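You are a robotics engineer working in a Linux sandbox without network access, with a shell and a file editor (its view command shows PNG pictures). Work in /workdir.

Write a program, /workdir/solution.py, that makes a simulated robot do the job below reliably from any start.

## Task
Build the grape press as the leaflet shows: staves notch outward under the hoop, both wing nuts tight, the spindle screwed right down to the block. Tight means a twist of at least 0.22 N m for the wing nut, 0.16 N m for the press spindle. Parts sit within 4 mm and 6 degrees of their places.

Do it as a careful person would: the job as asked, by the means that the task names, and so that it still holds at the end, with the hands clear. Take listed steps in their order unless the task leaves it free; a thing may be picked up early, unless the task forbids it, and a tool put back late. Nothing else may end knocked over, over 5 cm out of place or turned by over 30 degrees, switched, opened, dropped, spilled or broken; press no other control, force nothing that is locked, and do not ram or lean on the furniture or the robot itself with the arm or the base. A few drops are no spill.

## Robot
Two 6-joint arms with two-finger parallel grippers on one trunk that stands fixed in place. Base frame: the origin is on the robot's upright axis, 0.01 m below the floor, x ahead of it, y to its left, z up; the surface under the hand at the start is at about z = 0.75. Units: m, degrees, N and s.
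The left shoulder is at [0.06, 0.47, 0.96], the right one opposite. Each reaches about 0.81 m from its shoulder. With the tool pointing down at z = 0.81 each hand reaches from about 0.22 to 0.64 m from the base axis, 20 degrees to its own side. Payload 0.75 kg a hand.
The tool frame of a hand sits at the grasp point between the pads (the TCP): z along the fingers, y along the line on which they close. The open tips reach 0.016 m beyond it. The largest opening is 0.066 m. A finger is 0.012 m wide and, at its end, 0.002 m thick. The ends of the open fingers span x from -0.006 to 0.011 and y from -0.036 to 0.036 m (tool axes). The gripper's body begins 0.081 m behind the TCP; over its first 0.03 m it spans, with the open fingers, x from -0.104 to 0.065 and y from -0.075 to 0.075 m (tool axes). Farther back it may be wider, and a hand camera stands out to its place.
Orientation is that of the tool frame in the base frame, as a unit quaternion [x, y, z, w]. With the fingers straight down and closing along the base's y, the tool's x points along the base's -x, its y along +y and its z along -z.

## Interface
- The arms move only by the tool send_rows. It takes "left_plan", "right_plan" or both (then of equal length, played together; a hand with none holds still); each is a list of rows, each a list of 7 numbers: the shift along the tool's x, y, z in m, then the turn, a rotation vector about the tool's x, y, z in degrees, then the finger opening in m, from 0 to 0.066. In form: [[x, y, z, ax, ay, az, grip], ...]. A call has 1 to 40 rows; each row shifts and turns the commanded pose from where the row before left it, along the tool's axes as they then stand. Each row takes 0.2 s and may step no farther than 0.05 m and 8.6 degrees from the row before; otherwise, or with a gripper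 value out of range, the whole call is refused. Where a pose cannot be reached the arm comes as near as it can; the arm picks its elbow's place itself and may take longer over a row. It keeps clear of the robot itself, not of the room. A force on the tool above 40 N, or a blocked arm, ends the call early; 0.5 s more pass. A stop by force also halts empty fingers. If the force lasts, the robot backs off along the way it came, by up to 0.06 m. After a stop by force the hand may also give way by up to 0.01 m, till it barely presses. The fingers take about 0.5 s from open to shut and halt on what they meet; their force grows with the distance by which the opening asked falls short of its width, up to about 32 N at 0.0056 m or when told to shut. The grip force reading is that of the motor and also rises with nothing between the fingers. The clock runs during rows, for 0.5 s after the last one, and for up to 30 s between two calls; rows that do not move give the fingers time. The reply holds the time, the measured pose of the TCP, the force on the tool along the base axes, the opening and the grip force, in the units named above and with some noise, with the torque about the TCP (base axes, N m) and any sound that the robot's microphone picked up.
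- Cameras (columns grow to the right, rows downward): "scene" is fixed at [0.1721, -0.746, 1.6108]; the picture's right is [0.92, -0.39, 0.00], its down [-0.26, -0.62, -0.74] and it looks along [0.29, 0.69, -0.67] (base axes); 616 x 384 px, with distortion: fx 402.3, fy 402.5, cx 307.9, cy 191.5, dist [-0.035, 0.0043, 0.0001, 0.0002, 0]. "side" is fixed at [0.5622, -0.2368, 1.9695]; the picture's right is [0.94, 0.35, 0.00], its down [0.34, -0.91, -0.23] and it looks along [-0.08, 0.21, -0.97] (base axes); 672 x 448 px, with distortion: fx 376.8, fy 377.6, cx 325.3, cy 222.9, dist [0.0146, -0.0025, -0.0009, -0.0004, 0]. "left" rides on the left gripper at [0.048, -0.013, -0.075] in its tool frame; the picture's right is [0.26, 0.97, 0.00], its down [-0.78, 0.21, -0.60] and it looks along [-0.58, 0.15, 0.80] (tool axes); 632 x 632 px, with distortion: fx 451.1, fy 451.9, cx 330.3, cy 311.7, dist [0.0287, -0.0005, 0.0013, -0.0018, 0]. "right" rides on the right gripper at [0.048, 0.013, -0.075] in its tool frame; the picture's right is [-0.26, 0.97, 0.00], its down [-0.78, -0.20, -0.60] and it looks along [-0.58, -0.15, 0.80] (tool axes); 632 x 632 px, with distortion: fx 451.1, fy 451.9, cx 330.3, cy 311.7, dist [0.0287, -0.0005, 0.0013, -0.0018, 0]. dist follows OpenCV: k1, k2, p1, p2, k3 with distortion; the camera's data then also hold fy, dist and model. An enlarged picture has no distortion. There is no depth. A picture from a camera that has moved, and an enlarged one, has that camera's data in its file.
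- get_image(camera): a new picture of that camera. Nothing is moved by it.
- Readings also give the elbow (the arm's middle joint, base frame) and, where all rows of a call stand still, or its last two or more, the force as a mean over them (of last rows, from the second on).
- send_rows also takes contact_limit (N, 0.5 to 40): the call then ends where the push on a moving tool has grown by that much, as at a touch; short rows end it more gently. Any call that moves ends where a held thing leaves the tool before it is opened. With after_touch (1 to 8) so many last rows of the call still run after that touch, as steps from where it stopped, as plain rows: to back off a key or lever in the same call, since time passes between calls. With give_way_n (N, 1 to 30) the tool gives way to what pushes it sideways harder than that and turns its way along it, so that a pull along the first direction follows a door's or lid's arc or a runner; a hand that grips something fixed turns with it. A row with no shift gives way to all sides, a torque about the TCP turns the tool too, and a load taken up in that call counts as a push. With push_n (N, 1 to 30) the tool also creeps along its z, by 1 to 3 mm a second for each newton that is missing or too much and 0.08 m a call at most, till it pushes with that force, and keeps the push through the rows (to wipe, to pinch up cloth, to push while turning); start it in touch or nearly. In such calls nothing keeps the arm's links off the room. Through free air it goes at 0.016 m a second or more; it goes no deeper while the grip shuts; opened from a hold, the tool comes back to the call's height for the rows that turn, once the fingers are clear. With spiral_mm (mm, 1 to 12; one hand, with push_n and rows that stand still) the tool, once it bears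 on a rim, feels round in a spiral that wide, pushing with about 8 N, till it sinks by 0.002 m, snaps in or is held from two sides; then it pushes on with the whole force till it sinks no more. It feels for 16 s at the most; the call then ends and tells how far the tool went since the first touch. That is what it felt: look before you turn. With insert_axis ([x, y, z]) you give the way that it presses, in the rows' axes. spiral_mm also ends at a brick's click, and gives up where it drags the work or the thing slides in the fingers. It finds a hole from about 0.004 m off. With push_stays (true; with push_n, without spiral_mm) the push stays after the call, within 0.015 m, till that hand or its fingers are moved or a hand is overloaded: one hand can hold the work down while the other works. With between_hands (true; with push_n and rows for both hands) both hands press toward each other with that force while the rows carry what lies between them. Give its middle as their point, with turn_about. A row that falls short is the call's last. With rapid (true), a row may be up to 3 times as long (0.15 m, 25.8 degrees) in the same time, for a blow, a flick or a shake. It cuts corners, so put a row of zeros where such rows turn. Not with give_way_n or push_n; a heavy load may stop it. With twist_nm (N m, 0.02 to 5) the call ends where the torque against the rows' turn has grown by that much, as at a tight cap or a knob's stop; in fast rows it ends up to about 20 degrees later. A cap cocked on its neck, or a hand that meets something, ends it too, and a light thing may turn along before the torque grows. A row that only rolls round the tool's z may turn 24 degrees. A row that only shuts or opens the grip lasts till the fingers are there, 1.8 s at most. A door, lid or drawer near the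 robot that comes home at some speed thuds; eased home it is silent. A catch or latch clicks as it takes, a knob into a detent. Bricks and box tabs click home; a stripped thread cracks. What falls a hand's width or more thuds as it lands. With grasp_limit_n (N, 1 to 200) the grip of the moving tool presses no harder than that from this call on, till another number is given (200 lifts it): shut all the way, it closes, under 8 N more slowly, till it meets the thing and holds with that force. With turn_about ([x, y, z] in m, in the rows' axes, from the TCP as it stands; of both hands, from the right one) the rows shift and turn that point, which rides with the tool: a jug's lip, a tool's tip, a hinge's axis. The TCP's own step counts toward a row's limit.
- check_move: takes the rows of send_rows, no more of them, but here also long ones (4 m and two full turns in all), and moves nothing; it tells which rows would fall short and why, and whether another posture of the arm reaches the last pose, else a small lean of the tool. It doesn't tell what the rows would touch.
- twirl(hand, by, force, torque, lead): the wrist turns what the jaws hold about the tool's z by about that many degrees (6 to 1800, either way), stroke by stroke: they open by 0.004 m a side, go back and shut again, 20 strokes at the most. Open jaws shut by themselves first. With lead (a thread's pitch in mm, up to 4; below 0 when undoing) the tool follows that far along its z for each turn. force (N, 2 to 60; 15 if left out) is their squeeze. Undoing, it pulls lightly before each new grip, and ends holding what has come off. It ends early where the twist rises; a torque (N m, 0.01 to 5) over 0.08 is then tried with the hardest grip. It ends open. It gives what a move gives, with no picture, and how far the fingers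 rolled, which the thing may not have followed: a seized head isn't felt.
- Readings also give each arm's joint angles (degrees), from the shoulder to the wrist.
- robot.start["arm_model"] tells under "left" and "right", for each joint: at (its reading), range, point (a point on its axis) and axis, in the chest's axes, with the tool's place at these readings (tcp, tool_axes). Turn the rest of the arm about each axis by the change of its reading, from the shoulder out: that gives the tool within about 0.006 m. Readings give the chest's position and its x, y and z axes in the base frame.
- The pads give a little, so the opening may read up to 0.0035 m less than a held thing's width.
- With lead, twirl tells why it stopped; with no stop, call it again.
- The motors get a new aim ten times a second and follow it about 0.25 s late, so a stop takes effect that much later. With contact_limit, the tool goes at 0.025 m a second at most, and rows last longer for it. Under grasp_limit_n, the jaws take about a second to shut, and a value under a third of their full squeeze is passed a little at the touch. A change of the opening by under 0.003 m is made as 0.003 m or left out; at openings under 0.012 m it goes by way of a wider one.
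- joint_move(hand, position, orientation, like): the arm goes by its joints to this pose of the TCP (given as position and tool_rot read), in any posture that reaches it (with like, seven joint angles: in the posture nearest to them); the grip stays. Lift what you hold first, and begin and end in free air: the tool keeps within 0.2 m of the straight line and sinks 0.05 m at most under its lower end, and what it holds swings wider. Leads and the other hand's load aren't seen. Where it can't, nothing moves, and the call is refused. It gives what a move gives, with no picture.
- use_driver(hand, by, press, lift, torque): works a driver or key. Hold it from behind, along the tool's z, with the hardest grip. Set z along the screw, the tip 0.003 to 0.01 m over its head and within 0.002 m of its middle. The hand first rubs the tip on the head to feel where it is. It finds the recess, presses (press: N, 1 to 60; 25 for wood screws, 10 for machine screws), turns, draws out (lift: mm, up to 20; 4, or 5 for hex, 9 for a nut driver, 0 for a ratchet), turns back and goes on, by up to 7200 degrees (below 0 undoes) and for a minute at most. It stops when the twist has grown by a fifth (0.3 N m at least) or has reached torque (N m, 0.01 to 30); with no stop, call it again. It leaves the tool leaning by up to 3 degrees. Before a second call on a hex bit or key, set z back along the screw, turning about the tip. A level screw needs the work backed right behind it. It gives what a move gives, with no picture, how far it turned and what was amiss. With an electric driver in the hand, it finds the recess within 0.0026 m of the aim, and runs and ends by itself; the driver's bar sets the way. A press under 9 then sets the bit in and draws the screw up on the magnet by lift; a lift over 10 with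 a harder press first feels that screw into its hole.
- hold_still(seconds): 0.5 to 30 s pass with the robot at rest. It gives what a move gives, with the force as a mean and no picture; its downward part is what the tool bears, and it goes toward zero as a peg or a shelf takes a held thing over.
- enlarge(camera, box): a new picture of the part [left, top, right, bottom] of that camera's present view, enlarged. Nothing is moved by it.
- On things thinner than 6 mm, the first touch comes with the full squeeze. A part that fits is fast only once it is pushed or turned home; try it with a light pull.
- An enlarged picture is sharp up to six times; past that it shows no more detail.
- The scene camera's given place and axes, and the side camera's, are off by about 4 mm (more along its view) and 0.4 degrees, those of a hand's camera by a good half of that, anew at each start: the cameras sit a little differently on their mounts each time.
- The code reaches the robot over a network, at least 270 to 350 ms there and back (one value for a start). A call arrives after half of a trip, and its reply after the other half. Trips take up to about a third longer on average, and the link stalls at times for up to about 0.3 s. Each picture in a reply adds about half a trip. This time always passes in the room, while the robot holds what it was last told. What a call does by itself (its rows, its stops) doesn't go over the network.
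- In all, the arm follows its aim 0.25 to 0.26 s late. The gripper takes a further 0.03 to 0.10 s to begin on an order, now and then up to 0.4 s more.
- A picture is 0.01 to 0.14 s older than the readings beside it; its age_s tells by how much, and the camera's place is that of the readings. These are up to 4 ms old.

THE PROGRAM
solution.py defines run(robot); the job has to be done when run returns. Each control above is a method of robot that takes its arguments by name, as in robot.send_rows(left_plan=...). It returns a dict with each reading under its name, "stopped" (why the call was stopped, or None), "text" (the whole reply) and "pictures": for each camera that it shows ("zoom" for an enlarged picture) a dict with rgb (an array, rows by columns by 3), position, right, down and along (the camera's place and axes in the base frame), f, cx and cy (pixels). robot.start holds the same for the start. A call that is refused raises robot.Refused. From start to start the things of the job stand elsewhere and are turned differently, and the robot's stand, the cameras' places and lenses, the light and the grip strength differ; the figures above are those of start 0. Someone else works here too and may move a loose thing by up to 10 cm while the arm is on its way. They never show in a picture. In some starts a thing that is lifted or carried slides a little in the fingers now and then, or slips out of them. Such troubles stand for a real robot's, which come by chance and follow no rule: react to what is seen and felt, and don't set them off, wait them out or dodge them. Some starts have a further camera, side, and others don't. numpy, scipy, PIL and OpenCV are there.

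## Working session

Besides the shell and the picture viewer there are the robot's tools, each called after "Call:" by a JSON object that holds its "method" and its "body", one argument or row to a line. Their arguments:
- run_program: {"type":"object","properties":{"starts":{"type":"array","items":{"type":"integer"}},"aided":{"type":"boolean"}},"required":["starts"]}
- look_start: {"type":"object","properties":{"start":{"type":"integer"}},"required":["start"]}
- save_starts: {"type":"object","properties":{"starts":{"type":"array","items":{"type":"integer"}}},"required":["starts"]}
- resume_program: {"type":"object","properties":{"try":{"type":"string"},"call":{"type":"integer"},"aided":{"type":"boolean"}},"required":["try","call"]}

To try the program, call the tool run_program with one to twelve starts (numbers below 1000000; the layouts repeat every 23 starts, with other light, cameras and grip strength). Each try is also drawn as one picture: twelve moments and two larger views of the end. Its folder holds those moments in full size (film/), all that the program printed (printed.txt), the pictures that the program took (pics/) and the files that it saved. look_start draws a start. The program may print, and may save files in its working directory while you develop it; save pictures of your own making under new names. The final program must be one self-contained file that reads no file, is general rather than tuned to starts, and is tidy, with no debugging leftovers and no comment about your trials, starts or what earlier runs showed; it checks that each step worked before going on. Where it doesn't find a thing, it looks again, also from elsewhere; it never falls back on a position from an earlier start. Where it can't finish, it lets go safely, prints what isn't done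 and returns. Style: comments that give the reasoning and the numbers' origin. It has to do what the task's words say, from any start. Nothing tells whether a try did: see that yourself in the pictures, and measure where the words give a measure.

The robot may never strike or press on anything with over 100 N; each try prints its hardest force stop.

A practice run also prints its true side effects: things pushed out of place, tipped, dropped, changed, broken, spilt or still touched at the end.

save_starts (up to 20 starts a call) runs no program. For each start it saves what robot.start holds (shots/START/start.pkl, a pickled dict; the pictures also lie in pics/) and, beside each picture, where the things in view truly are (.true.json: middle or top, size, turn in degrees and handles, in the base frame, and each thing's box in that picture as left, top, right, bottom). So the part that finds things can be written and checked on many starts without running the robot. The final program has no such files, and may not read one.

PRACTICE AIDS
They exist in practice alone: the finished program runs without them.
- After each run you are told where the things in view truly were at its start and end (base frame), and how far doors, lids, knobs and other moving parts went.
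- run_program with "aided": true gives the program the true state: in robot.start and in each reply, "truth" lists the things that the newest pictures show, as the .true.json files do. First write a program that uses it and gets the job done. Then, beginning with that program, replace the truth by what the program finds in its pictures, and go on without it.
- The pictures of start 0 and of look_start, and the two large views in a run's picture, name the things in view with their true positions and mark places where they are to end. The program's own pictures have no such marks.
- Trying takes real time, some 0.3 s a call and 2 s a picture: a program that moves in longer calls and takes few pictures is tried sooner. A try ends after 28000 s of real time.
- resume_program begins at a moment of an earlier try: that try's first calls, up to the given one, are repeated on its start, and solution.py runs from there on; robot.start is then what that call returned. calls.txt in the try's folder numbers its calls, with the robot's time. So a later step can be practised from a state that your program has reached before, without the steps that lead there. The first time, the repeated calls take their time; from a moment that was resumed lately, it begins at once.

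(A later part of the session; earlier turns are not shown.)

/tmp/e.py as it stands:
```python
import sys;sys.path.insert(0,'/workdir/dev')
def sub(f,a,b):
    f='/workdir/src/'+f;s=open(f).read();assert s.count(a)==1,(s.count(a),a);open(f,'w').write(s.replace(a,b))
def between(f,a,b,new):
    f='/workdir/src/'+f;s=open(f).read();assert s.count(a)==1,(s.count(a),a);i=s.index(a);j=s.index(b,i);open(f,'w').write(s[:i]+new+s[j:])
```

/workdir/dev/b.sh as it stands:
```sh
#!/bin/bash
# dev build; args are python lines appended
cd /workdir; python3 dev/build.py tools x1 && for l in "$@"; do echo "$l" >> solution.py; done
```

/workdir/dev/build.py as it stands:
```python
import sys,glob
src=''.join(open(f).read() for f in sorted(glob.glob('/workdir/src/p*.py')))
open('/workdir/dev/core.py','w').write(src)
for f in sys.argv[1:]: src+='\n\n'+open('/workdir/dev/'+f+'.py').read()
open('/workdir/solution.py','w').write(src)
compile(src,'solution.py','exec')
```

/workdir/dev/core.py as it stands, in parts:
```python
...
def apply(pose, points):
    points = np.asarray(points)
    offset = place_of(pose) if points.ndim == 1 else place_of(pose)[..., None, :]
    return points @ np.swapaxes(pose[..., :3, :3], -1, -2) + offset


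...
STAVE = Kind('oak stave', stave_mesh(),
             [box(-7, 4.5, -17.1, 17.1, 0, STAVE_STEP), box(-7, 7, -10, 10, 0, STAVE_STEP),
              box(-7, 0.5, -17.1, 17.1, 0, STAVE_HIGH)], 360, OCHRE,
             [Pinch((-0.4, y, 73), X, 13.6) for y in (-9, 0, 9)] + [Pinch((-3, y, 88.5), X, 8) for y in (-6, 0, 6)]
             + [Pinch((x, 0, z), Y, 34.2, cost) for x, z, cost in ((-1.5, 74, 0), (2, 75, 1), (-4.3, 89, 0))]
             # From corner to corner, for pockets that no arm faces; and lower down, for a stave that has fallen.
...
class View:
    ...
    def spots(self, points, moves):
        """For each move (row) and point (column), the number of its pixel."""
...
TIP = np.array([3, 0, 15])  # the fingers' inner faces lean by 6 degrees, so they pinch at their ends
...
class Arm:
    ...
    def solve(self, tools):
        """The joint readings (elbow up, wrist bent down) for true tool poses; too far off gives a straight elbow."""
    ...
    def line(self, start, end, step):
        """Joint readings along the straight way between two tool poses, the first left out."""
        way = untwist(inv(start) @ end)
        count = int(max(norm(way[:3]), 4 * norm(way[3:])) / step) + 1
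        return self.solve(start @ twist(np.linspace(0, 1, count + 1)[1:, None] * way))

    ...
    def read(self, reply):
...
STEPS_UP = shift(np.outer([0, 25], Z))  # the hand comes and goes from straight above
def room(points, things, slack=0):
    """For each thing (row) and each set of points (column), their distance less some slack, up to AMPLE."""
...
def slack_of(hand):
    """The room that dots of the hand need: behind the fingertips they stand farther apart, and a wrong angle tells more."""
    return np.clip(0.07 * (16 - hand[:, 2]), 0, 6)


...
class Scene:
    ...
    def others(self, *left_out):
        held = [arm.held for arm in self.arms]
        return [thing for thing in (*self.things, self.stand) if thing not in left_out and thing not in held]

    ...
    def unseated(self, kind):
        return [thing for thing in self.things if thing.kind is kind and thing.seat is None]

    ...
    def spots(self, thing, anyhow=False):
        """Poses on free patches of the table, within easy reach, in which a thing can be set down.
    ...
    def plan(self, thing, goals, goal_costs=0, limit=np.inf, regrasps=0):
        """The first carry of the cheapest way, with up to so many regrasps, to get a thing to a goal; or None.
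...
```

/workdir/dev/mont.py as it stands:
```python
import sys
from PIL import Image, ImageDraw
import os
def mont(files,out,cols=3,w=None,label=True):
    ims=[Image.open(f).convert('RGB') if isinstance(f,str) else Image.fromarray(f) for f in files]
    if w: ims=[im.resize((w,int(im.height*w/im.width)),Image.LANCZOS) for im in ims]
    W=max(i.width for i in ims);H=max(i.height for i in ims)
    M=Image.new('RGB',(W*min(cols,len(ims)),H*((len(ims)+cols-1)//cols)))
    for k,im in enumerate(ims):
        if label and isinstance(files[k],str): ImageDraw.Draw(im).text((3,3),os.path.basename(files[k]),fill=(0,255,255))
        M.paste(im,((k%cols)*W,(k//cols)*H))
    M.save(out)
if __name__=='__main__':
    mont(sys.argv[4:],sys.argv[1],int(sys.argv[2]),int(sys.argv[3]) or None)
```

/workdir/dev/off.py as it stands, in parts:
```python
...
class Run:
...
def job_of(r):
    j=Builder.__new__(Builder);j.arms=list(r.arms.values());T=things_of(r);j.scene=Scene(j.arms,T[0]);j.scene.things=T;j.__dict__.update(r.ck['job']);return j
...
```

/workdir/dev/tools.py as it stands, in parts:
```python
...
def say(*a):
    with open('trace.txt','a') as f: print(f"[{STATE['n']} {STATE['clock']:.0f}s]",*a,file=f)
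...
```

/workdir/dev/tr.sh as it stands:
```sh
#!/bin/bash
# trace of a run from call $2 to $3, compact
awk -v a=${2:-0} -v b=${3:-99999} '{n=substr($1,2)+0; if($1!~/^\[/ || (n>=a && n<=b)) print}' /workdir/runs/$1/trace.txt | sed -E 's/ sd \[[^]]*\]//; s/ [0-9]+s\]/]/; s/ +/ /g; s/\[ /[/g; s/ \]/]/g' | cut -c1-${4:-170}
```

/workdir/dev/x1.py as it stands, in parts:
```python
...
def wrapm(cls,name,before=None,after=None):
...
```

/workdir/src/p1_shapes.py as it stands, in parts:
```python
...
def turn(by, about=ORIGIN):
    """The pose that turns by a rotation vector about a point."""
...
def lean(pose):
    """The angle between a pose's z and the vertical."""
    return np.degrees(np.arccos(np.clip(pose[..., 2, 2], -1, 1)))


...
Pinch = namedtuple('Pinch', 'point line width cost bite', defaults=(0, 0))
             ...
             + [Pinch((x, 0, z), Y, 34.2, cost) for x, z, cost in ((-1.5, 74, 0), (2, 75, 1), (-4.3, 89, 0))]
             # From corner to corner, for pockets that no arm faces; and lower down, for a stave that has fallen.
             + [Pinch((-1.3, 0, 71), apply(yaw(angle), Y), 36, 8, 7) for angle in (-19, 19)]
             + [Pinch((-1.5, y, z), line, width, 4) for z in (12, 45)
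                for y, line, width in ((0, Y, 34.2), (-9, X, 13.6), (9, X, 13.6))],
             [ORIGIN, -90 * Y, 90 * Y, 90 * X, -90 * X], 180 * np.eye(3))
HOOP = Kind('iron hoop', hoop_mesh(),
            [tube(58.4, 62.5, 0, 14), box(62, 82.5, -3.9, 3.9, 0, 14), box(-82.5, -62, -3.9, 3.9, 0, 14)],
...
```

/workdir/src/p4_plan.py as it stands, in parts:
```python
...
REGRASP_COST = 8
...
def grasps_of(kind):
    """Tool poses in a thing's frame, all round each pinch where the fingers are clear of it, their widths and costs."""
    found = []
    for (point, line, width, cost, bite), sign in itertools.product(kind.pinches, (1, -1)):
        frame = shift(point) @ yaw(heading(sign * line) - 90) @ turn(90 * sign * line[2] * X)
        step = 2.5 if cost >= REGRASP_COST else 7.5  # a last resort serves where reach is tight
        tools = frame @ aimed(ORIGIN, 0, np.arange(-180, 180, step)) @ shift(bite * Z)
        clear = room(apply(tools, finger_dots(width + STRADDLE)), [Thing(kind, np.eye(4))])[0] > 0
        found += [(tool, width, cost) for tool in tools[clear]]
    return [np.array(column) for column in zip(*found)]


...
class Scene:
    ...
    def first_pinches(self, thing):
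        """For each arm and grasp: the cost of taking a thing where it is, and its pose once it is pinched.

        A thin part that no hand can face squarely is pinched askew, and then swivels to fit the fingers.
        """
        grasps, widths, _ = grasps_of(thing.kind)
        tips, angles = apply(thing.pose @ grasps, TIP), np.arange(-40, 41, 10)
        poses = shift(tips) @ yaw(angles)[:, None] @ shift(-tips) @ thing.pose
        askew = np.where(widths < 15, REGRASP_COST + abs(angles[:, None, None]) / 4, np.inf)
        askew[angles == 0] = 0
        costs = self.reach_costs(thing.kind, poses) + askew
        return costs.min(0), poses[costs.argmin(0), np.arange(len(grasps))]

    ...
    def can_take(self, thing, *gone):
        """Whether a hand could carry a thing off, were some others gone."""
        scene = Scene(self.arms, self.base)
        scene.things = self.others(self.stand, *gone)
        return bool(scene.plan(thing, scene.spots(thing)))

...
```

Call:
{"method": "resume_program", "body": {
  "try": "045_start39",
  "call": 530,
  "aided": true
}}

```text
start 39: the program ran to its end; ended at 1078 s after 1 calls; force stops 0; side effects: none; picture: runs/046_start39/film.png
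truly, at the start (base frame, m): oak stave middle [0.411, 0.344, 0.778], turned 64.0 degrees; oak stave middle [0.404, 0.167, 0.778], turned -157.0 degrees; oak stave middle [0.452, 0.209, 0.778], turned 180.0 degrees; oak stave middle [0.333, 0.173, 0.778], turned -57.0 degrees; oak stave middle [0.573, 0.431, 0.778], turned 101.0 degrees; oak stave middle [0.542, 0.274, 0.778], turned 180.0 degrees; oak stave middle [0.542, 0.209, 0.778], turned 180.0 degrees; oak stave middle [0.541, 0.144, 0.778], turned 180.0 degrees; iron hoop middle [0.674, 0.266, 0.738], turned 16.0 degrees; pressing plate middle [0.293, -0.061, 0.751], turned -70.0 degrees; pressing block middle [0.553, -0.265, 0.773], turned -14.0 degrees; press beam middle [0.659, -0.426, 0.742], turned -50.0 degrees; wing nut middle [0.331, -0.243, 0.742], turned 45.0 degrees; wing nut middle [0.41, -0.375, 0.742], turned -100.0 degrees; press spindle middle [0.473, -0.298, 0.748], turned -32.0 degrees; leaflet middle [0.727, -0.072, 0.864], turned -89.0 degrees
truly, at the end (base frame, m): oak stave middle [0.592, -0.14, 0.763], turned -15.0 degrees; oak stave middle [0.535, -0.03, 0.814], turned 45.0 degrees; oak stave middle [0.44, -0.069, 0.814], turned 179.0 degrees; oak stave middle [0.495, -0.124, 0.814], turned -90.0 degrees; oak stave middle [0.496, -0.014, 0.814], turned 90.0 degrees; oak stave middle [0.534, -0.108, 0.814], turned -47.0 degrees; oak stave middle [0.457, -0.108, 0.814], turned -135.0 degrees; oak stave middle [0.456, -0.03, 0.814], turned 134.0 degrees; iron hoop middle [0.674, 0.266, 0.738], turned 16.0 degrees; pressing plate middle [0.495, -0.069, 0.805], turned 155.0 degrees; pressing block middle [0.553, -0.265, 0.773], turned -14.0 degrees; press beam middle [0.659,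 -0.426, 0.742], turned -50.0 degrees; wing nut middle [0.331, -0.243, 0.742], turned 45.0 degrees; wing nut middle [0.41, -0.375, 0.742], turned -100.0 degrees; press spindle middle [0.473, -0.298, 0.748], turned -32.0 degrees; leaflet middle [0.727, -0.072, 0.864], turned -89.0 degrees
resume 045_start39/ck_530 1075.8
on.py", line 2267, in run
    try: f(Rec(robot))
         ~^^^^^^^^^^^^
  File "solution.py", line 2345, in run
    _run(robot)
    ~~~~^^^^^^^
  File "solution.py", line 2196, in run
    step()
    ~~~~^^
  File "solution.py", line 2154, in stand_staves
    rest = self.scene.pocket_costs(pockets)
  File "solution.py", line 1394, in pocket_costs
    at_once = np.sort(self.reach_costs(STAVE, np.array([thing.pose for thing in loose])), 0)[2]
              ~~~~~~~~~~~~~~~~~~~~~~~~~~~~~~~~~~~~~~~~~~~~~~~~~~~~~~~~~~~~~~~~~~~~~~~~~~~~~~^^^
IndexError: index 2 is out of bounds for axis 0 with size 1
```

```bash
cd /workdir; cat > /tmp/ed.py <<'E'
exec(open('/tmp/e.py').read())
sub('p4_plan.py',"for thing in loose])), 0)[2]","for thing in loose])), 0)[:3].max(0)")
E
python3 /tmp/ed.py; dev/b.sh "HASTY=False" "STOP='iron hoop'"
```

```text
(no output)
```

Call:
{"method": "resume_program", "body": {
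  "try": "045_start39",
  "call": 530,
  "aided": true
}}

```text
start 39: the program ran to its end; ended at 1216 s after 45 calls; force stops 0; side effects: none; picture: runs/047_start39/film.png
truly, at the start (base frame, m): oak stave middle [0.411, 0.344, 0.778], turned 64.0 degrees; oak stave middle [0.404, 0.167, 0.778], turned -157.0 degrees; oak stave middle [0.452, 0.209, 0.778], turned 180.0 degrees; oak stave middle [0.333, 0.173, 0.778], turned -57.0 degrees; oak stave middle [0.573, 0.431, 0.778], turned 101.0 degrees; oak stave middle [0.542, 0.274, 0.778], turned 180.0 degrees; oak stave middle [0.542, 0.209, 0.778], turned 180.0 degrees; oak stave middle [0.541, 0.144, 0.778], turned 180.0 degrees; iron hoop middle [0.674, 0.266, 0.738], turned 16.0 degrees; pressing plate middle [0.293, -0.061, 0.751], turned -70.0 degrees; pressing block middle [0.553, -0.265, 0.773], turned -14.0 degrees; press beam middle [0.659, -0.426, 0.742], turned -50.0 degrees; wing nut middle [0.331, -0.243, 0.742], turned 45.0 degrees; wing nut middle [0.41, -0.375, 0.742], turned -100.0 degrees; press spindle middle [0.473, -0.298, 0.748], turned -32.0 degrees; leaflet middle [0.727, -0.072, 0.864], turned -89.0 degrees
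truly, at the end (base frame, m): oak stave middle [0.592, -0.14, 0.763], turned -15.0 degrees; oak stave middle [0.535, -0.03, 0.814], turned 45.0 degrees; oak stave middle [0.44, -0.069, 0.814], turned 179.0 degrees; oak stave middle [0.495, -0.124, 0.814], turned -90.0 degrees; oak stave middle [0.496, -0.014, 0.814], turned 90.0 degrees; oak stave middle [0.29, -0.011, 0.778], turned -75.0 degrees; oak stave middle [0.457, -0.108, 0.814], turned -135.0 degrees; oak stave middle [0.456, -0.03, 0.814], turned 134.0 degrees; iron hoop middle [0.674, 0.266, 0.738], turned 16.0 degrees; pressing plate middle [0.495, -0.069, 0.805], turned 155.0 degrees; pressing block middle [0.553, -0.265, 0.773], turned -14.0 degrees; press beam middle [0.659, -0.426, 0.742], turned -50.0 degrees; wing nut middle [0.331, -0.243, 0.742], turned 45.0 degrees; wing nut middle [0.41, -0.375, 0.742], turned -100.0 degrees; press spindle middle [0.473, -0.298, 0.748], turned -32.0 degrees
resume 045_start39/ck_530 1075.8
Stopped: no hand can get at the oak stave. Not done: the staves, the hoop, the block, the beam, the wing nuts, the spindle.
```

```bash
cd /workdir; grep -v settle runs/047_start39/trace.txt | cut -c1-220 | tail -20; python3 dev/build.py; cat > dev/t1.py <<'E'
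from off import *
r=Run('045_start39',540);j=job_of(r);s=j.scene
th=s.unseated(STAVE)[-1]
seated=sorted([t for t in s.things if t.kind is STAVE and t.seat is not None],key=lambda t:norm(t.middle-th.middle))
s.things.remove(seated[0])
c=s.plan(th,s.spots(th));print(c.cost,apply(c.grasp,TIP),c.width,c.arm.solve(c.start@c.grasp))
hand=c.arm.hand(c.width+14);oth=s.others(th)
print([(o.kind.name,round(x,1)) for o,x in zip(oth,room(apply(STEPS_UP@c.start@c.grasp,hand),oth,slack_of(hand)).min(1)) if x<10])
E
dev/py t1.py
```

```text
[1 1077s] resume diff [-0.  -0.   0.  -0.1  0.   0.2]
[1 1077s] resume diff [ 0.1  0.   0.  -0.   0.   0. ]
[537 1111s] inspected oak stave [ 38.7 -39.   35.6   0.2 -46.6]
[537 1111s] TAKE oak stave right 8.0 swivel 1 [-3.   6.  88.5] tilt 23 cost 0.5 final True at [ 38.7 -39.   35.6   0.2 -46.6] ([0.534, -0.108, 0.814], -47.0, 0, [0.767, 0.862])
[540 1117s]     check_place sup 0.60 n 140 [-0.1 -0.3  0.3  0.1  0.1  0.6] sd [0.3 0.2 0.4 0.2 0.2 0.2]
[542 1119s]     check_place sup 0.59 n 166 [ 1.   0.8 -0.8 -0.1  0.1  0.8] sd [0.3 0.2 0.3 0.1 0.2 0.2]
[544 1123s]    grip 0 gap 7.0
[548 1124s]     check_hold sup 0.62 n 179 [-0.4 -0.2 -0.1  0.4  0.5  1. ] sd [0.1 0.1 0.4 0.1 0.4 0.2]
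[548 1124s]     check_hold sup 0.64 n 179 [-1.3 -0.2  0.6  0.3  1.6  0.8] sd [0.1 0.1 0.5 0.1 0.4 0.2]
[548 1124s] ASIDE oak stave
[551 1134s]     check_hold sup 0.69 n 168 [ 1.8 -0.4  0.6  0.2 -1.4  0.4] sd [0.1 0.1 0.4 0.1 0.4 0.2]
[551 1134s]     check_hold sup 0.68 n 169 [ 2.6 -0.4  0.6  0.2 -2.4  0.7] sd [0.1 0.1 0.5 0.1 0.4 0.2]
[553 1140s]    lower [ 0.7  0.6 -0.9 -0.1 -0.2  0.3]
[554 1140s]     check_hold sup 0.69 n 170 [ 0.2 -0.   0.1  0.8  1.1 -0.3] sd [0.1 0.1 0.4 0.1 0.4 0.2]
[554 1140s]     check_hold sup 0.68 n 170 [ 0.2 -0.   0.1  0.8  1.1 -0.3] sd [0.1 0.1 0.5 0.1 0.4 0.2]
[556 1144s]    grip 22.5 gap 22.7
[565 1169s] inspected oak stave [ 58.7 -56.7  58.2 123.  -17.1]
[573 1204s] inspected oak stave [ 59.  -57.3  58.6 123.3 -16.1]
[575 1216s] END real 124 cpu 39
31.671047831528448 [-1.5  0.  45. ] 34.2 [ 38.01  66.42  35.   -19.78  71.61  61.52]
[('press base', np.float64(1.4)), ('pressing plate', np.float64(7.4)), ('oak stave', np.float64(6.0))]
```

```bash
cd /workdir; cat > /tmp/ed.py <<'E'
exec(open('/tmp/e.py').read())
sub('p1_shapes.py','''             # From corner to corner, for pockets that no arm faces; and lower down, for a stave that has fallen.
''','''             # From corner to corner, for pockets that no arm faces. Lower down or aslant, for a stave that has fallen.
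''')
sub('p1_shapes.py','''(-9, X, 13.6), (9, X, 13.6))],
''','''(-9, X, 13.6), (9, X, 13.6))]
             + [Pinch((-1.5, 0, z), apply(turn(angle * X), Y), 39, 7) for z in (25, 65) for angle in (-18, 18)],
''')
sub('p4_plan.py',"turn(90 * sign * line[2] * X)","turn(np.degrees(np.arcsin(sign * line[2])) * X)")
E
python3 /tmp/ed.py; python3 dev/build.py; cat >> dev/t1.py <<'E'
print(len(grasps_of(STAVE)[0]))
s.things.append(seated[0]);print(s.can_take(th))
E
dev/py t1.py;  dev/b.sh "HASTY=False" "STOP='iron hoop'"
```

```text
16.940708276680482 [-1.5  0.  65. ] 39.0 [31.4  63.58 41.81 -2.86 60.93 36.73]
[('press base', np.float64(7.6)), ('leaflet', np.float64(6.5)), ('oak stave', np.float64(5.7))]
2336
False
```

Call:
{"method": "resume_program", "body": {
  "try": "045_start39",
  "call": 530,
  "aided": true
}}

```text
start 39: the program ran to its end; ended at 1470 s after 166 calls; force stops 0; side effects: none; picture: runs/048_start39/film.png
truly, at the start (base frame, m): oak stave middle [0.411, 0.344, 0.778], turned 64.0 degrees; oak stave middle [0.404, 0.167, 0.778], turned -157.0 degrees; oak stave middle [0.452, 0.209, 0.778], turned 180.0 degrees; oak stave middle [0.333, 0.173, 0.778], turned -57.0 degrees; oak stave middle [0.573, 0.431, 0.778], turned 101.0 degrees; oak stave middle [0.542, 0.274, 0.778], turned 180.0 degrees; oak stave middle [0.542, 0.209, 0.778], turned 180.0 degrees; oak stave middle [0.541, 0.144, 0.778], turned 180.0 degrees; iron hoop middle [0.674, 0.266, 0.738], turned 16.0 degrees; pressing plate middle [0.293, -0.061, 0.751], turned -70.0 degrees; pressing block middle [0.553, -0.265, 0.773], turned -14.0 degrees; press beam middle [0.659, -0.426, 0.742], turned -50.0 degrees; wing nut middle [0.331, -0.243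, 0.742], turned 45.0 degrees; wing nut middle [0.41, -0.375, 0.742], turned -100.0 degrees; press spindle middle [0.473, -0.298, 0.748], turned -32.0 degrees; leaflet middle [0.727, -0.072, 0.864], turned -89.0 degrees
truly, at the end (base frame, m): oak stave middle [0.551, -0.069, 0.814], turned -1.0 degrees; oak stave middle [0.535, -0.03, 0.814], turned 45.0 degrees; oak stave middle [0.442, -0.069, 0.815], turned 179.0 degrees; oak stave middle [0.495, -0.124, 0.814], turned -90.0 degrees; oak stave middle [0.496, -0.014, 0.814], turned 90.0 degrees; oak stave middle [0.534, -0.108, 0.814], turned -46.0 degrees; oak stave middle [0.457, -0.107, 0.814], turned -135.0 degrees; oak stave middle [0.457, -0.03, 0.814], turned 135.0 degrees; iron hoop middle [0.498, -0.069, 0.855], turned 90.0 degrees; pressing plate middle [0.495, -0.069, 0.805], turned 155.0 degrees; pressing block middle [0.553, -0.265, 0.773], turned -14.0 degrees; press beam middle [0.659, -0.426, 0.742], turned -50.0 degrees; wing nut middle [0.331, -0.243, 0.742], turned 45.0 degrees; wing nut middle [0.41, -0.375, 0.742], turned -100.0 degrees; press spindle middle [0.473, -0.298, 0.748], turned -32.0 degrees
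resume 045_start39/ck_530 1075.8
lost oak stave 573
Stopped: dev stop. Not done: the hoop, the block, the beam, the wing nuts, the spindle.
```

```bash
cd /workdir; grep -v settle runs/048_start39/trace.txt | cut -c1-220 | head -50
```

```text
[1 1077s] resume diff [-0.  -0.   0.  -0.1  0.   0.2]
[1 1077s] resume diff [ 0.1  0.   0.  -0.   0.   0. ]
[542 1124s] inspected oak stave [ 58.8 -57.1  58.4 123.1 -16. ]
[542 1124s] TAKE oak stave right 39.0 swivel 0 [-1.5  0.  65. ] tilt 15 cost 38.4 final False at [ 58.8 -57.1  58.4 123.1 -16. ] ([0.592, -0.14, 0.763], -15.0, 124, [0.73, 0.796])
[544 1136s]     check_place sup 0.82 n 156 [-2.   0.4  1.8  1.2  0.3 -0.1] sd [0.4 0.2 0.4 0.2 0.2 0.2]
[546 1138s]     check_place sup 0.67 n 268 [ 0.5 -0.1 -1.1 -0.7  0.2  0.5] sd [0.1 0.  0.1 0.1 0.1 0.1]
[550 1145s]    grip 0 gap 34.3
[552 1146s]     check_hold sup 0.08 n 233 [-0.3 -0.3 -0.4  0.5 -0.3 -0.3] sd [0.2 0.2 0.3 0.3 0.2 0.2]
[552 1146s]     check_hold sup 0.28 n 97 [-10.   -1.3  -5.1  -2.2  18.   -2.1] sd [0.2 1.  0.2 0.8 0.1 0.8]
[552 1146s]     check_hold sup 0.17 n 142 [-5.9  1.5  4.7  7.1 34.2 -2.8] sd [2.3 0.2 2.2 0.5 1.1 1.9]
[552 1146s] ASIDE oak stave
[555 1160s]     check_hold sup 0.16 n 97 [-0.1  0.   0.4  0.   0.3  0.2] sd [0.3 0.4 0.4 0.4 0.1 0.5]
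[555 1160s]     check_hold sup 0.46 n 130 [-6.6  0.4 -7.3  1.1  0.5 -4.4] sd [0.1 0.9 0.1 0.7 0.2 0.8]
[561 1170s]    lower [-4.5  1.4  4.2 -0.4  0.  -0.7]
[562 1170s]     check_hold sup 0.09 n 129 [-0.   0.1 -0.2  0.2 -0.2 -0. ] sd [0.4 0.3 0.2 0.3 0.2 0.5]
[562 1170s]     check_hold sup 0.38 n 161 [-5.2 -0.9 -6.8  3.2 -3.1  1.2] sd [0.2 0.5 0.1 0.3 0.1 0.4]
[562 1170s]     check_hold sup 0.39 n 174 [-5.1 -0.2 -6.4  1.6 -2.5 -0.7] sd [0.1 0.3 0.1 0.2 0.1 0.3]
[564 1175s]    grip 49.4 gap 49.7
[573 1203s] LOST oak stave [-235.8   68.5   79.3  140.9   -9.8] ['fetch', 'inspect']
[585 1233s] searched True MB 335
[585 1233s] STOCK 12 cpu 47
[585 1233s]   FOUND oak stave [-272.7   67.1    7.    90.1   62.8] ([0.271, -0.008, 0.738], -9.0, 90, [0.731, 0.745])
[593 1269s] inspected oak stave [-272.7   67.4    6.5   90.5   30.5]
[593 1269s] TAKE oak stave right 34.2 swivel 0 [-1.5  0.  74. ] tilt 8 cost 15.5 final False at [-272.7   67.4    6.5   90.5   30.5] ([0.271, -0.008, 0.738], -9.0, 90, [0.731, 0.745])
[596 1277s]     check_place sup 0.86 n 156 [ 0.3  0.2  1.1 -0.1 -0.3  0.1] sd [0.1 0.1 0.2 0.3 0.2 0.1]
[598 1279s]     check_place sup 0.77 n 184 [ 0.1 -0.2 -0.1  0.  -0.2 -0.2] sd [0.1 0.  0.1 0.3 0.2 0.1]
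[603 1287s]    grip 0 gap 33.9
[605 1289s]     check_hold sup 0.66 n 146 [ 2.  -0.5 -1.6  0.3 -0.5 -0.6] sd [0.1 0.1 0.2 0.4 0.3 0.1]
[605 1289s]     check_hold sup 0.74 n 144 [ 1.4 -0.9 -0.6 -0.3 -1.2 -0.9] sd [0.2 0.1 0.2 0.5 0.3 0.1]
[609 1309s]     check_hold sup 0.97 n 144 [-0.8 -0.3  1.1  0.2  1.3  0.2] sd [0.1 0.1 0.2 0.4 0.2 0.1]
[609 1309s]     check_hold sup 0.97 n 145 [-0.9 -0.3  1.2  0.4  1.4  0.3] sd [0.1 0.1 0.2 0.4 0.2 0.1]
[611 1314s]    lower [-0.5 -0.4  0.2 -0.   0.5 -0. ]
[612 1314s]     check_hold sup 0.97 n 144 [-0.1 -0.   0.1  0.1  0.3  0.1] sd [0.1 0.1 0.2 0.4 0.2 0.1]
[612 1314s]     check_hold sup 0.97 n 145 [-0.1 -0.   0.1  0.2  0.3  0.1] sd [0.1 0.1 0.2 0.4 0.2 0.1]
[614 1319s]    grip 49.4 gap 49.7
[619 1326s] inspected oak stave [ -23.5 -481.7   -1.1    0.3  106.4]
[619 1326s] TAKE oak stave right 8.0 swivel 0 [-3.  -6.  88.5] tilt 37 cost 2.9 final True at [ -23.5 -481.7   -1.1    0.3  106.4] ([0.471, -0.55, 0.778], 106.0, 0, [0.731, 0.826])
[622 1331s]     check_place sup 0.62 n 185 [-0.5 -0.  -0.5  0.   0.1 -0.2] sd [0.4 0.1 0.3 0.1 0.3 0.2]
[624 1334s]     check_place sup 0.61 n 259 [-0.4  0.1  0.3  0.1  0.2  0. ] sd [0.3 0.  0.2 0.1 0.2 0.1]
[627 1339s]    grip 0 gap 7.0
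[629 1341s]     check_hold sup 0.68 n 142 [ 0.2 -0.1  0.5 -0.3 -0.4 -0.9] sd [0.2 0.1 0.5 0.1 0.7 0.2]
[629 1341s]     check_hold sup 0.76 n 179 [-0.6 -0.9  1.1  2.2 -2.5  1.8] sd [0.3 0.1 0.9 0.1 1.  0.2]
[629 1341s] PUT oak stave [54.8  0.  36.   0.  -0. ] gap 7.0
[635 1356s]     check_hold sup 0.74 n 205 [ 1.  -0.  -0.2 -0.5  0.9 -0.2] sd [0.1 0.1 0.2 0.1 0.2 0.1]
[635 1356s]     check_hold sup 0.74 n 205 [ 1.1 -0.  -0.2 -0.5  0.9 -0.2] sd [0.1 0.1 0.2 0.1 0.2 0.1]
[641 1363s]     check_hold sup 0.77 n 180 [-0.8  0.  -1.2 -0.2 -0.8 -0.2] sd [0.1 0.1 0.2 0.1 0.2 0.1]
[641 1363s]     check_hold sup 0.76 n 180 [-0.8  0.1 -1.3 -0.2 -0.8 -0.2] sd [0.1 0.1 0.2 0.1 0.2 0.1]
[647 1375s]    lower [ 0.2 -0.1 -6.6 -0.3  0.3 -0. ]
[648 1378s]    lower [ 1.9  1.8  0.4  0.5  0.  -0.2]
[651 1378s]     check_hold sup 0.74 n 106 [-0.4  0.4 -0.1  0.1  0.8  0.6] sd [0.1 0.1 0.3 0.3 0.3 0.2]
```

```bash
cd /workdir; cat > /tmp/ed.py <<'E'
exec(open('/tmp/e.py').read())
sub('p1_shapes.py','''             # From corner to corner, for pockets that no arm faces. Lower down or aslant, for a stave that has fallen.
''','''             # From corner to corner, for pockets that no arm faces; and lower down, for a stave that has fallen.
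''')
sub('p1_shapes.py','''(-9, X, 13.6), (9, X, 13.6))]
             + [Pinch((-1.5, 0, z), apply(turn(angle * X), Y), 39, 7) for z in (25, 65) for angle in (-18, 18)],
''','''(-9, X, 13.6), (9, X, 13.6))],
''')
sub('p1_shapes.py',"for z in (12, 45)","for z in (12, 35, 58)")
sub('p4_plan.py',"turn(np.degrees(np.arcsin(sign * line[2])) * X)","turn(90 * sign * line[2] * X)")
sub('p4_plan.py','''        A thin part that no hand can face squarely is pinched askew, and then swivels to fit the fingers.
''','''        A thin part or a lying stave that no hand can face squarely is pinched askew, and swivels to fit the fingers.
''')
sub('p4_plan.py','''        askew = np.where(widths < 15, REGRASP_COST''','''        swivels = widths < (35 if thing.kind is STAVE and lean(thing.pose) > 45 else 15)
        askew = np.where(swivels, REGRASP_COST''')
E
python3 /tmp/ed.py; python3 dev/build.py; dev/py t1.py;  dev/b.sh "HASTY=False" "STOP='oak stave'"
```

```text
26.33738857546904 [ 2.  0. 75.] 34.2 [ 33.46  63.35  43.84 -12.76  56.99  27.08]
[('press base', np.float64(7.1)), ('leaflet', np.float64(7.9))]
2304
False
```

Call:
{"method": "resume_program", "body": {
  "try": "045_start39",
  "call": 530,
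  "aided": true
}}

```text
start 39: the program ran to its end; ended at 1520 s after 158 calls; force stops 0; side effects: none; picture: runs/049_start39/film.png
truly, at the start (base frame, m): oak stave middle [0.411, 0.344, 0.778], turned 64.0 degrees; oak stave middle [0.404, 0.167, 0.778], turned -157.0 degrees; oak stave middle [0.452, 0.209, 0.778], turned 180.0 degrees; oak stave middle [0.333, 0.173, 0.778], turned -57.0 degrees; oak stave middle [0.573, 0.431, 0.778], turned 101.0 degrees; oak stave middle [0.542, 0.274, 0.778], turned 180.0 degrees; oak stave middle [0.542, 0.209, 0.778], turned 180.0 degrees; oak stave middle [0.541, 0.144, 0.778], turned 180.0 degrees; iron hoop middle [0.674, 0.266, 0.738], turned 16.0 degrees; pressing plate middle [0.293, -0.061, 0.751], turned -70.0 degrees; pressing block middle [0.553, -0.265, 0.773], turned -14.0 degrees; press beam middle [0.659, -0.426, 0.742], turned -50.0 degrees; wing nut middle [0.331, -0.243, 0.742], turned 45.0 degrees; wing nut middle [0.41, -0.375, 0.742], turned -100.0 degrees; press spindle middle [0.473, -0.298, 0.748], turned -32.0 degrees; leaflet middle [0.727, -0.072, 0.864], turned -89.0 degrees
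truly, at the end (base frame, m): oak stave middle [0.551, -0.069, 0.814], turned 0.0 degrees; oak stave middle [0.535, -0.03, 0.814], turned 45.0 degrees; oak stave middle [0.44, -0.069, 0.814], turned 179.0 degrees; oak stave middle [0.495, -0.124, 0.814], turned -90.0 degrees; oak stave middle [0.496, -0.014, 0.814], turned 90.0 degrees; oak stave middle [0.534, -0.108, 0.814], turned -45.0 degrees; oak stave middle [0.457, -0.108, 0.814], turned -135.0 degrees; oak stave middle [0.456, -0.03, 0.814], turned 134.0 degrees; iron hoop middle [0.674, 0.266, 0.738], turned 16.0 degrees; pressing plate middle [0.495, -0.069, 0.805], turned 155.0 degrees; pressing block middle [0.553, -0.265, 0.773], turned -14.0 degrees; press beam middle [0.659, -0.426, 0.742], turned -50.0 degrees; wing nut middle [0.331, -0.243, 0.742], turned 45.0 degrees; wing nut middle [0.41, -0.375, 0.742], turned -100.0 degrees; press spindle middle [0.473, -0.298, 0.748], turned -32.0 degrees
resume 045_start39/ck_530 1075.8
lost oak stave 574
Stopped: dev stop. Not done: the staves, the hoop, the block, the beam, the wing nuts, the spindle.
```

```bash
cd /workdir; grep -v settle runs/049_start39/trace.txt | cut -c1-200 | grep -v check_place | head -36
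```

```text
[1 1077s] resume diff [-0.  -0.   0.  -0.1  0.   0.2]
[1 1077s] resume diff [ 0.1  0.   0.  -0.   0.   0. ]
[542 1126s] inspected oak stave [ 58.8 -57.3  58.6 123.2 -16.1]
[542 1126s] TAKE oak stave right 34.2 swivel 30 [ 2.  0. 75.] tilt 19 cost 48.3 final False at [ 58.8 -57.3  58.6 123.2 -16.1] ([0.592, -0.14, 0.763], -15.0, 124, [0.73, 0.796])
[554 1154s]    grip 0 gap 33.9
[556 1156s]     check_hold sup 0.25 n 185 [-1.5  0.5  0.4 -0.4 -1.3  0.5] sd [0.1 0.2 0.3 0.3 0.1 0.4]
[556 1156s]     check_hold sup 0.56 n 185 [-3.1  0.2  2.3 -0.4 -0.5  2.2] sd [0.1 0.1 0.1 0.2 0.1 0.1]
[556 1156s] ASIDE oak stave
[560 1173s]     check_hold sup 0.61 n 185 [ 0.2  0.2 -0.4 -0.6 -0.   0.3] sd [0.1 0.1 0.1 0.1 0.1 0.1]
[560 1173s]     check_hold sup 0.62 n 185 [ 0.2  0.2 -0.5 -0.7 -0.   0.4] sd [0.1 0.1 0.1 0.2 0.1 0.1]
[562 1178s]    lower [-2.2 -0.7 -0.3 -0.4 -0.1  0.1]
[563 1178s]     check_hold sup 0.20 n 183 [-0.1  0.1  1.  -0.7 -0.1 -0.4] sd [0.2 0.1 0.4 0.3 0.1 0.3]
[563 1178s]     check_hold sup 0.69 n 180 [-0.4  0.1 -0.   0.4 -3.3 -1.2] sd [0.1 0.1 0.1 0.2 0.1 0.1]
[565 1182s]    grip 49.4 gap 49.0
[574 1216s] LOST oak stave [-163.7   53.8   57.9  123.   175.8] ['fetch', 'inspect']
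[586 1246s] searched True MB 321
[586 1246s] STOCK 12 cpu 58
[586 1246s]   FOUND oak stave [-150.    58.2    6.8   90.    87. ] ([0.298, -0.011, 0.738], 129.0, 90, [0.731, 0.745])
[594 1296s] inspected oak stave [-150.1   58.1    5.7   89.7  -40.2]
[594 1296s] TAKE oak stave right 34.2 swivel 0 [-1.5 -0.  74. ] tilt 23 cost 22.1 final False at [-150.1   58.1    5.7   89.7  -40.2] ([0.298, -0.011, 0.738], 129.0, 90, [0.731, 0.745])
[600 1317s]    grip 0 gap 33.9
[602 1319s]     check_hold sup 0.84 n 143 [ 0.2 -0.6 -0.3 -0.4 -0.7 -0.5] sd [0.3 0.1 0.3 0.3 0.3 0.2]
[602 1319s]     check_hold sup 0.77 n 143 [-4.6 -0.5  1.5 -1.7 -0.4  0.1] sd [0.4 0.1 0.5 0.5 0.4 0.3]
[607 1348s]     check_hold sup 0.67 n 145 [ 0.4  0.  -0.3  0.6  0.1  0.1] sd [0.2 0.1 0.3 0.3 0.2 0.2]
[607 1348s]     check_hold sup 0.67 n 143 [ 0.5  0.  -0.4  0.7  0.1 -0. ] sd [0.2 0.1 0.3 0.3 0.3 0.2]
[609 1353s]    lower [ 0.4 -0.6  0.1  0.1  0.1  0.4]
[610 1353s]     check_hold sup 0.68 n 143 [ 0.1 -0.1 -0.5  0.8 -0.5  0. ] sd [0.2 0.1 0.3 0.3 0.3 0.2]
[610 1353s]     check_hold sup 0.68 n 143 [ 0.1 -0.1 -0.4  1.1 -0.5 -0.1] sd [0.3 0.1 0.4 0.4 0.3 0.2]
[612 1358s]    grip 49.4 gap 49.7
[622 1399s] inspected oak stave [   8.1 -447.9    6.5   90.   153.8]
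[622 1399s] TAKE oak stave right 34.2 swivel 0 [-1.5  0.  74. ] tilt 30 cost 13.7 final False at [   8.1 -447.9    6.5   90.   153.8] ([0.469, -0.55, 0.738], -135.0, 90, [0.731, 0.745])
[631 1421s]    grip 0 gap 33.9
[633 1423s]     check_hold sup 0.69 n 144 [ 0.5  1.7 -0.7  0.6  1.3 -0.5] sd [0.1 0.1 0.2 0.5 0.3 0.3]
[633 1423s]     check_hold sup 0.74 n 173 [-0.4  1.7  0.5  2.8 -0.2  0.7] sd [0.1 0.1 0.2 0.9 0.3 0.5]
[636 1435s]     check_hold sup 0.92 n 146 [-0.7 -0.2  1.   0.4  0.5  0.5] sd [0.1 0.1 0.2 0.5 0.3 0.3]
[636 1435s]     check_hold sup 0.90 n 148 [-0.9 -0.3  1.3  2.   0.6  1.2] sd [0.1 0.1 0.2 0.8 0.3 0.4]
```

```bash
cd /workdir; cat >> dev/x1.py <<'E'
NOSIDE=0
def _noside(r,n,s,robot):
    if RNG.random()<NOSIDE: s.fixed=['scene'];say('NOSIDE');print('no side camera')
wrapm(Lookout,'__init__',after=_noside)
E
cat dev/sum.sh; df -h /workdir | tail -1; du -sh runs; dev/b.sh "HASTY=False" "SKIP=True" "NOSIDE=.35"
```

```text
#!/bin/bash
/workdir/dev/tr.sh $1 ${2:-0} ${3:-99999} 200 | grep -E "TAKE|put |LOST|FOUND|SLIDE|DROP|GAVE|ASIDE|END|START|!" | sed -E '/FOUND/!s/\(\[.*//; s/oak stave/st/; s/send_rows stopped in//; s/; the comm.*//; s/ \(the readings.*//; s/TAKE //; s/(\.[0-9]{2})[0-9]+/\1/g' | cut -c1-130 | awk '/put True/{printf " >%s", $4; next} /passed its limit/{printf " F";next} {printf "\n%s", $0}'; echo
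/dev/vda        252G   14G   68G  18% /
12G	runs
```

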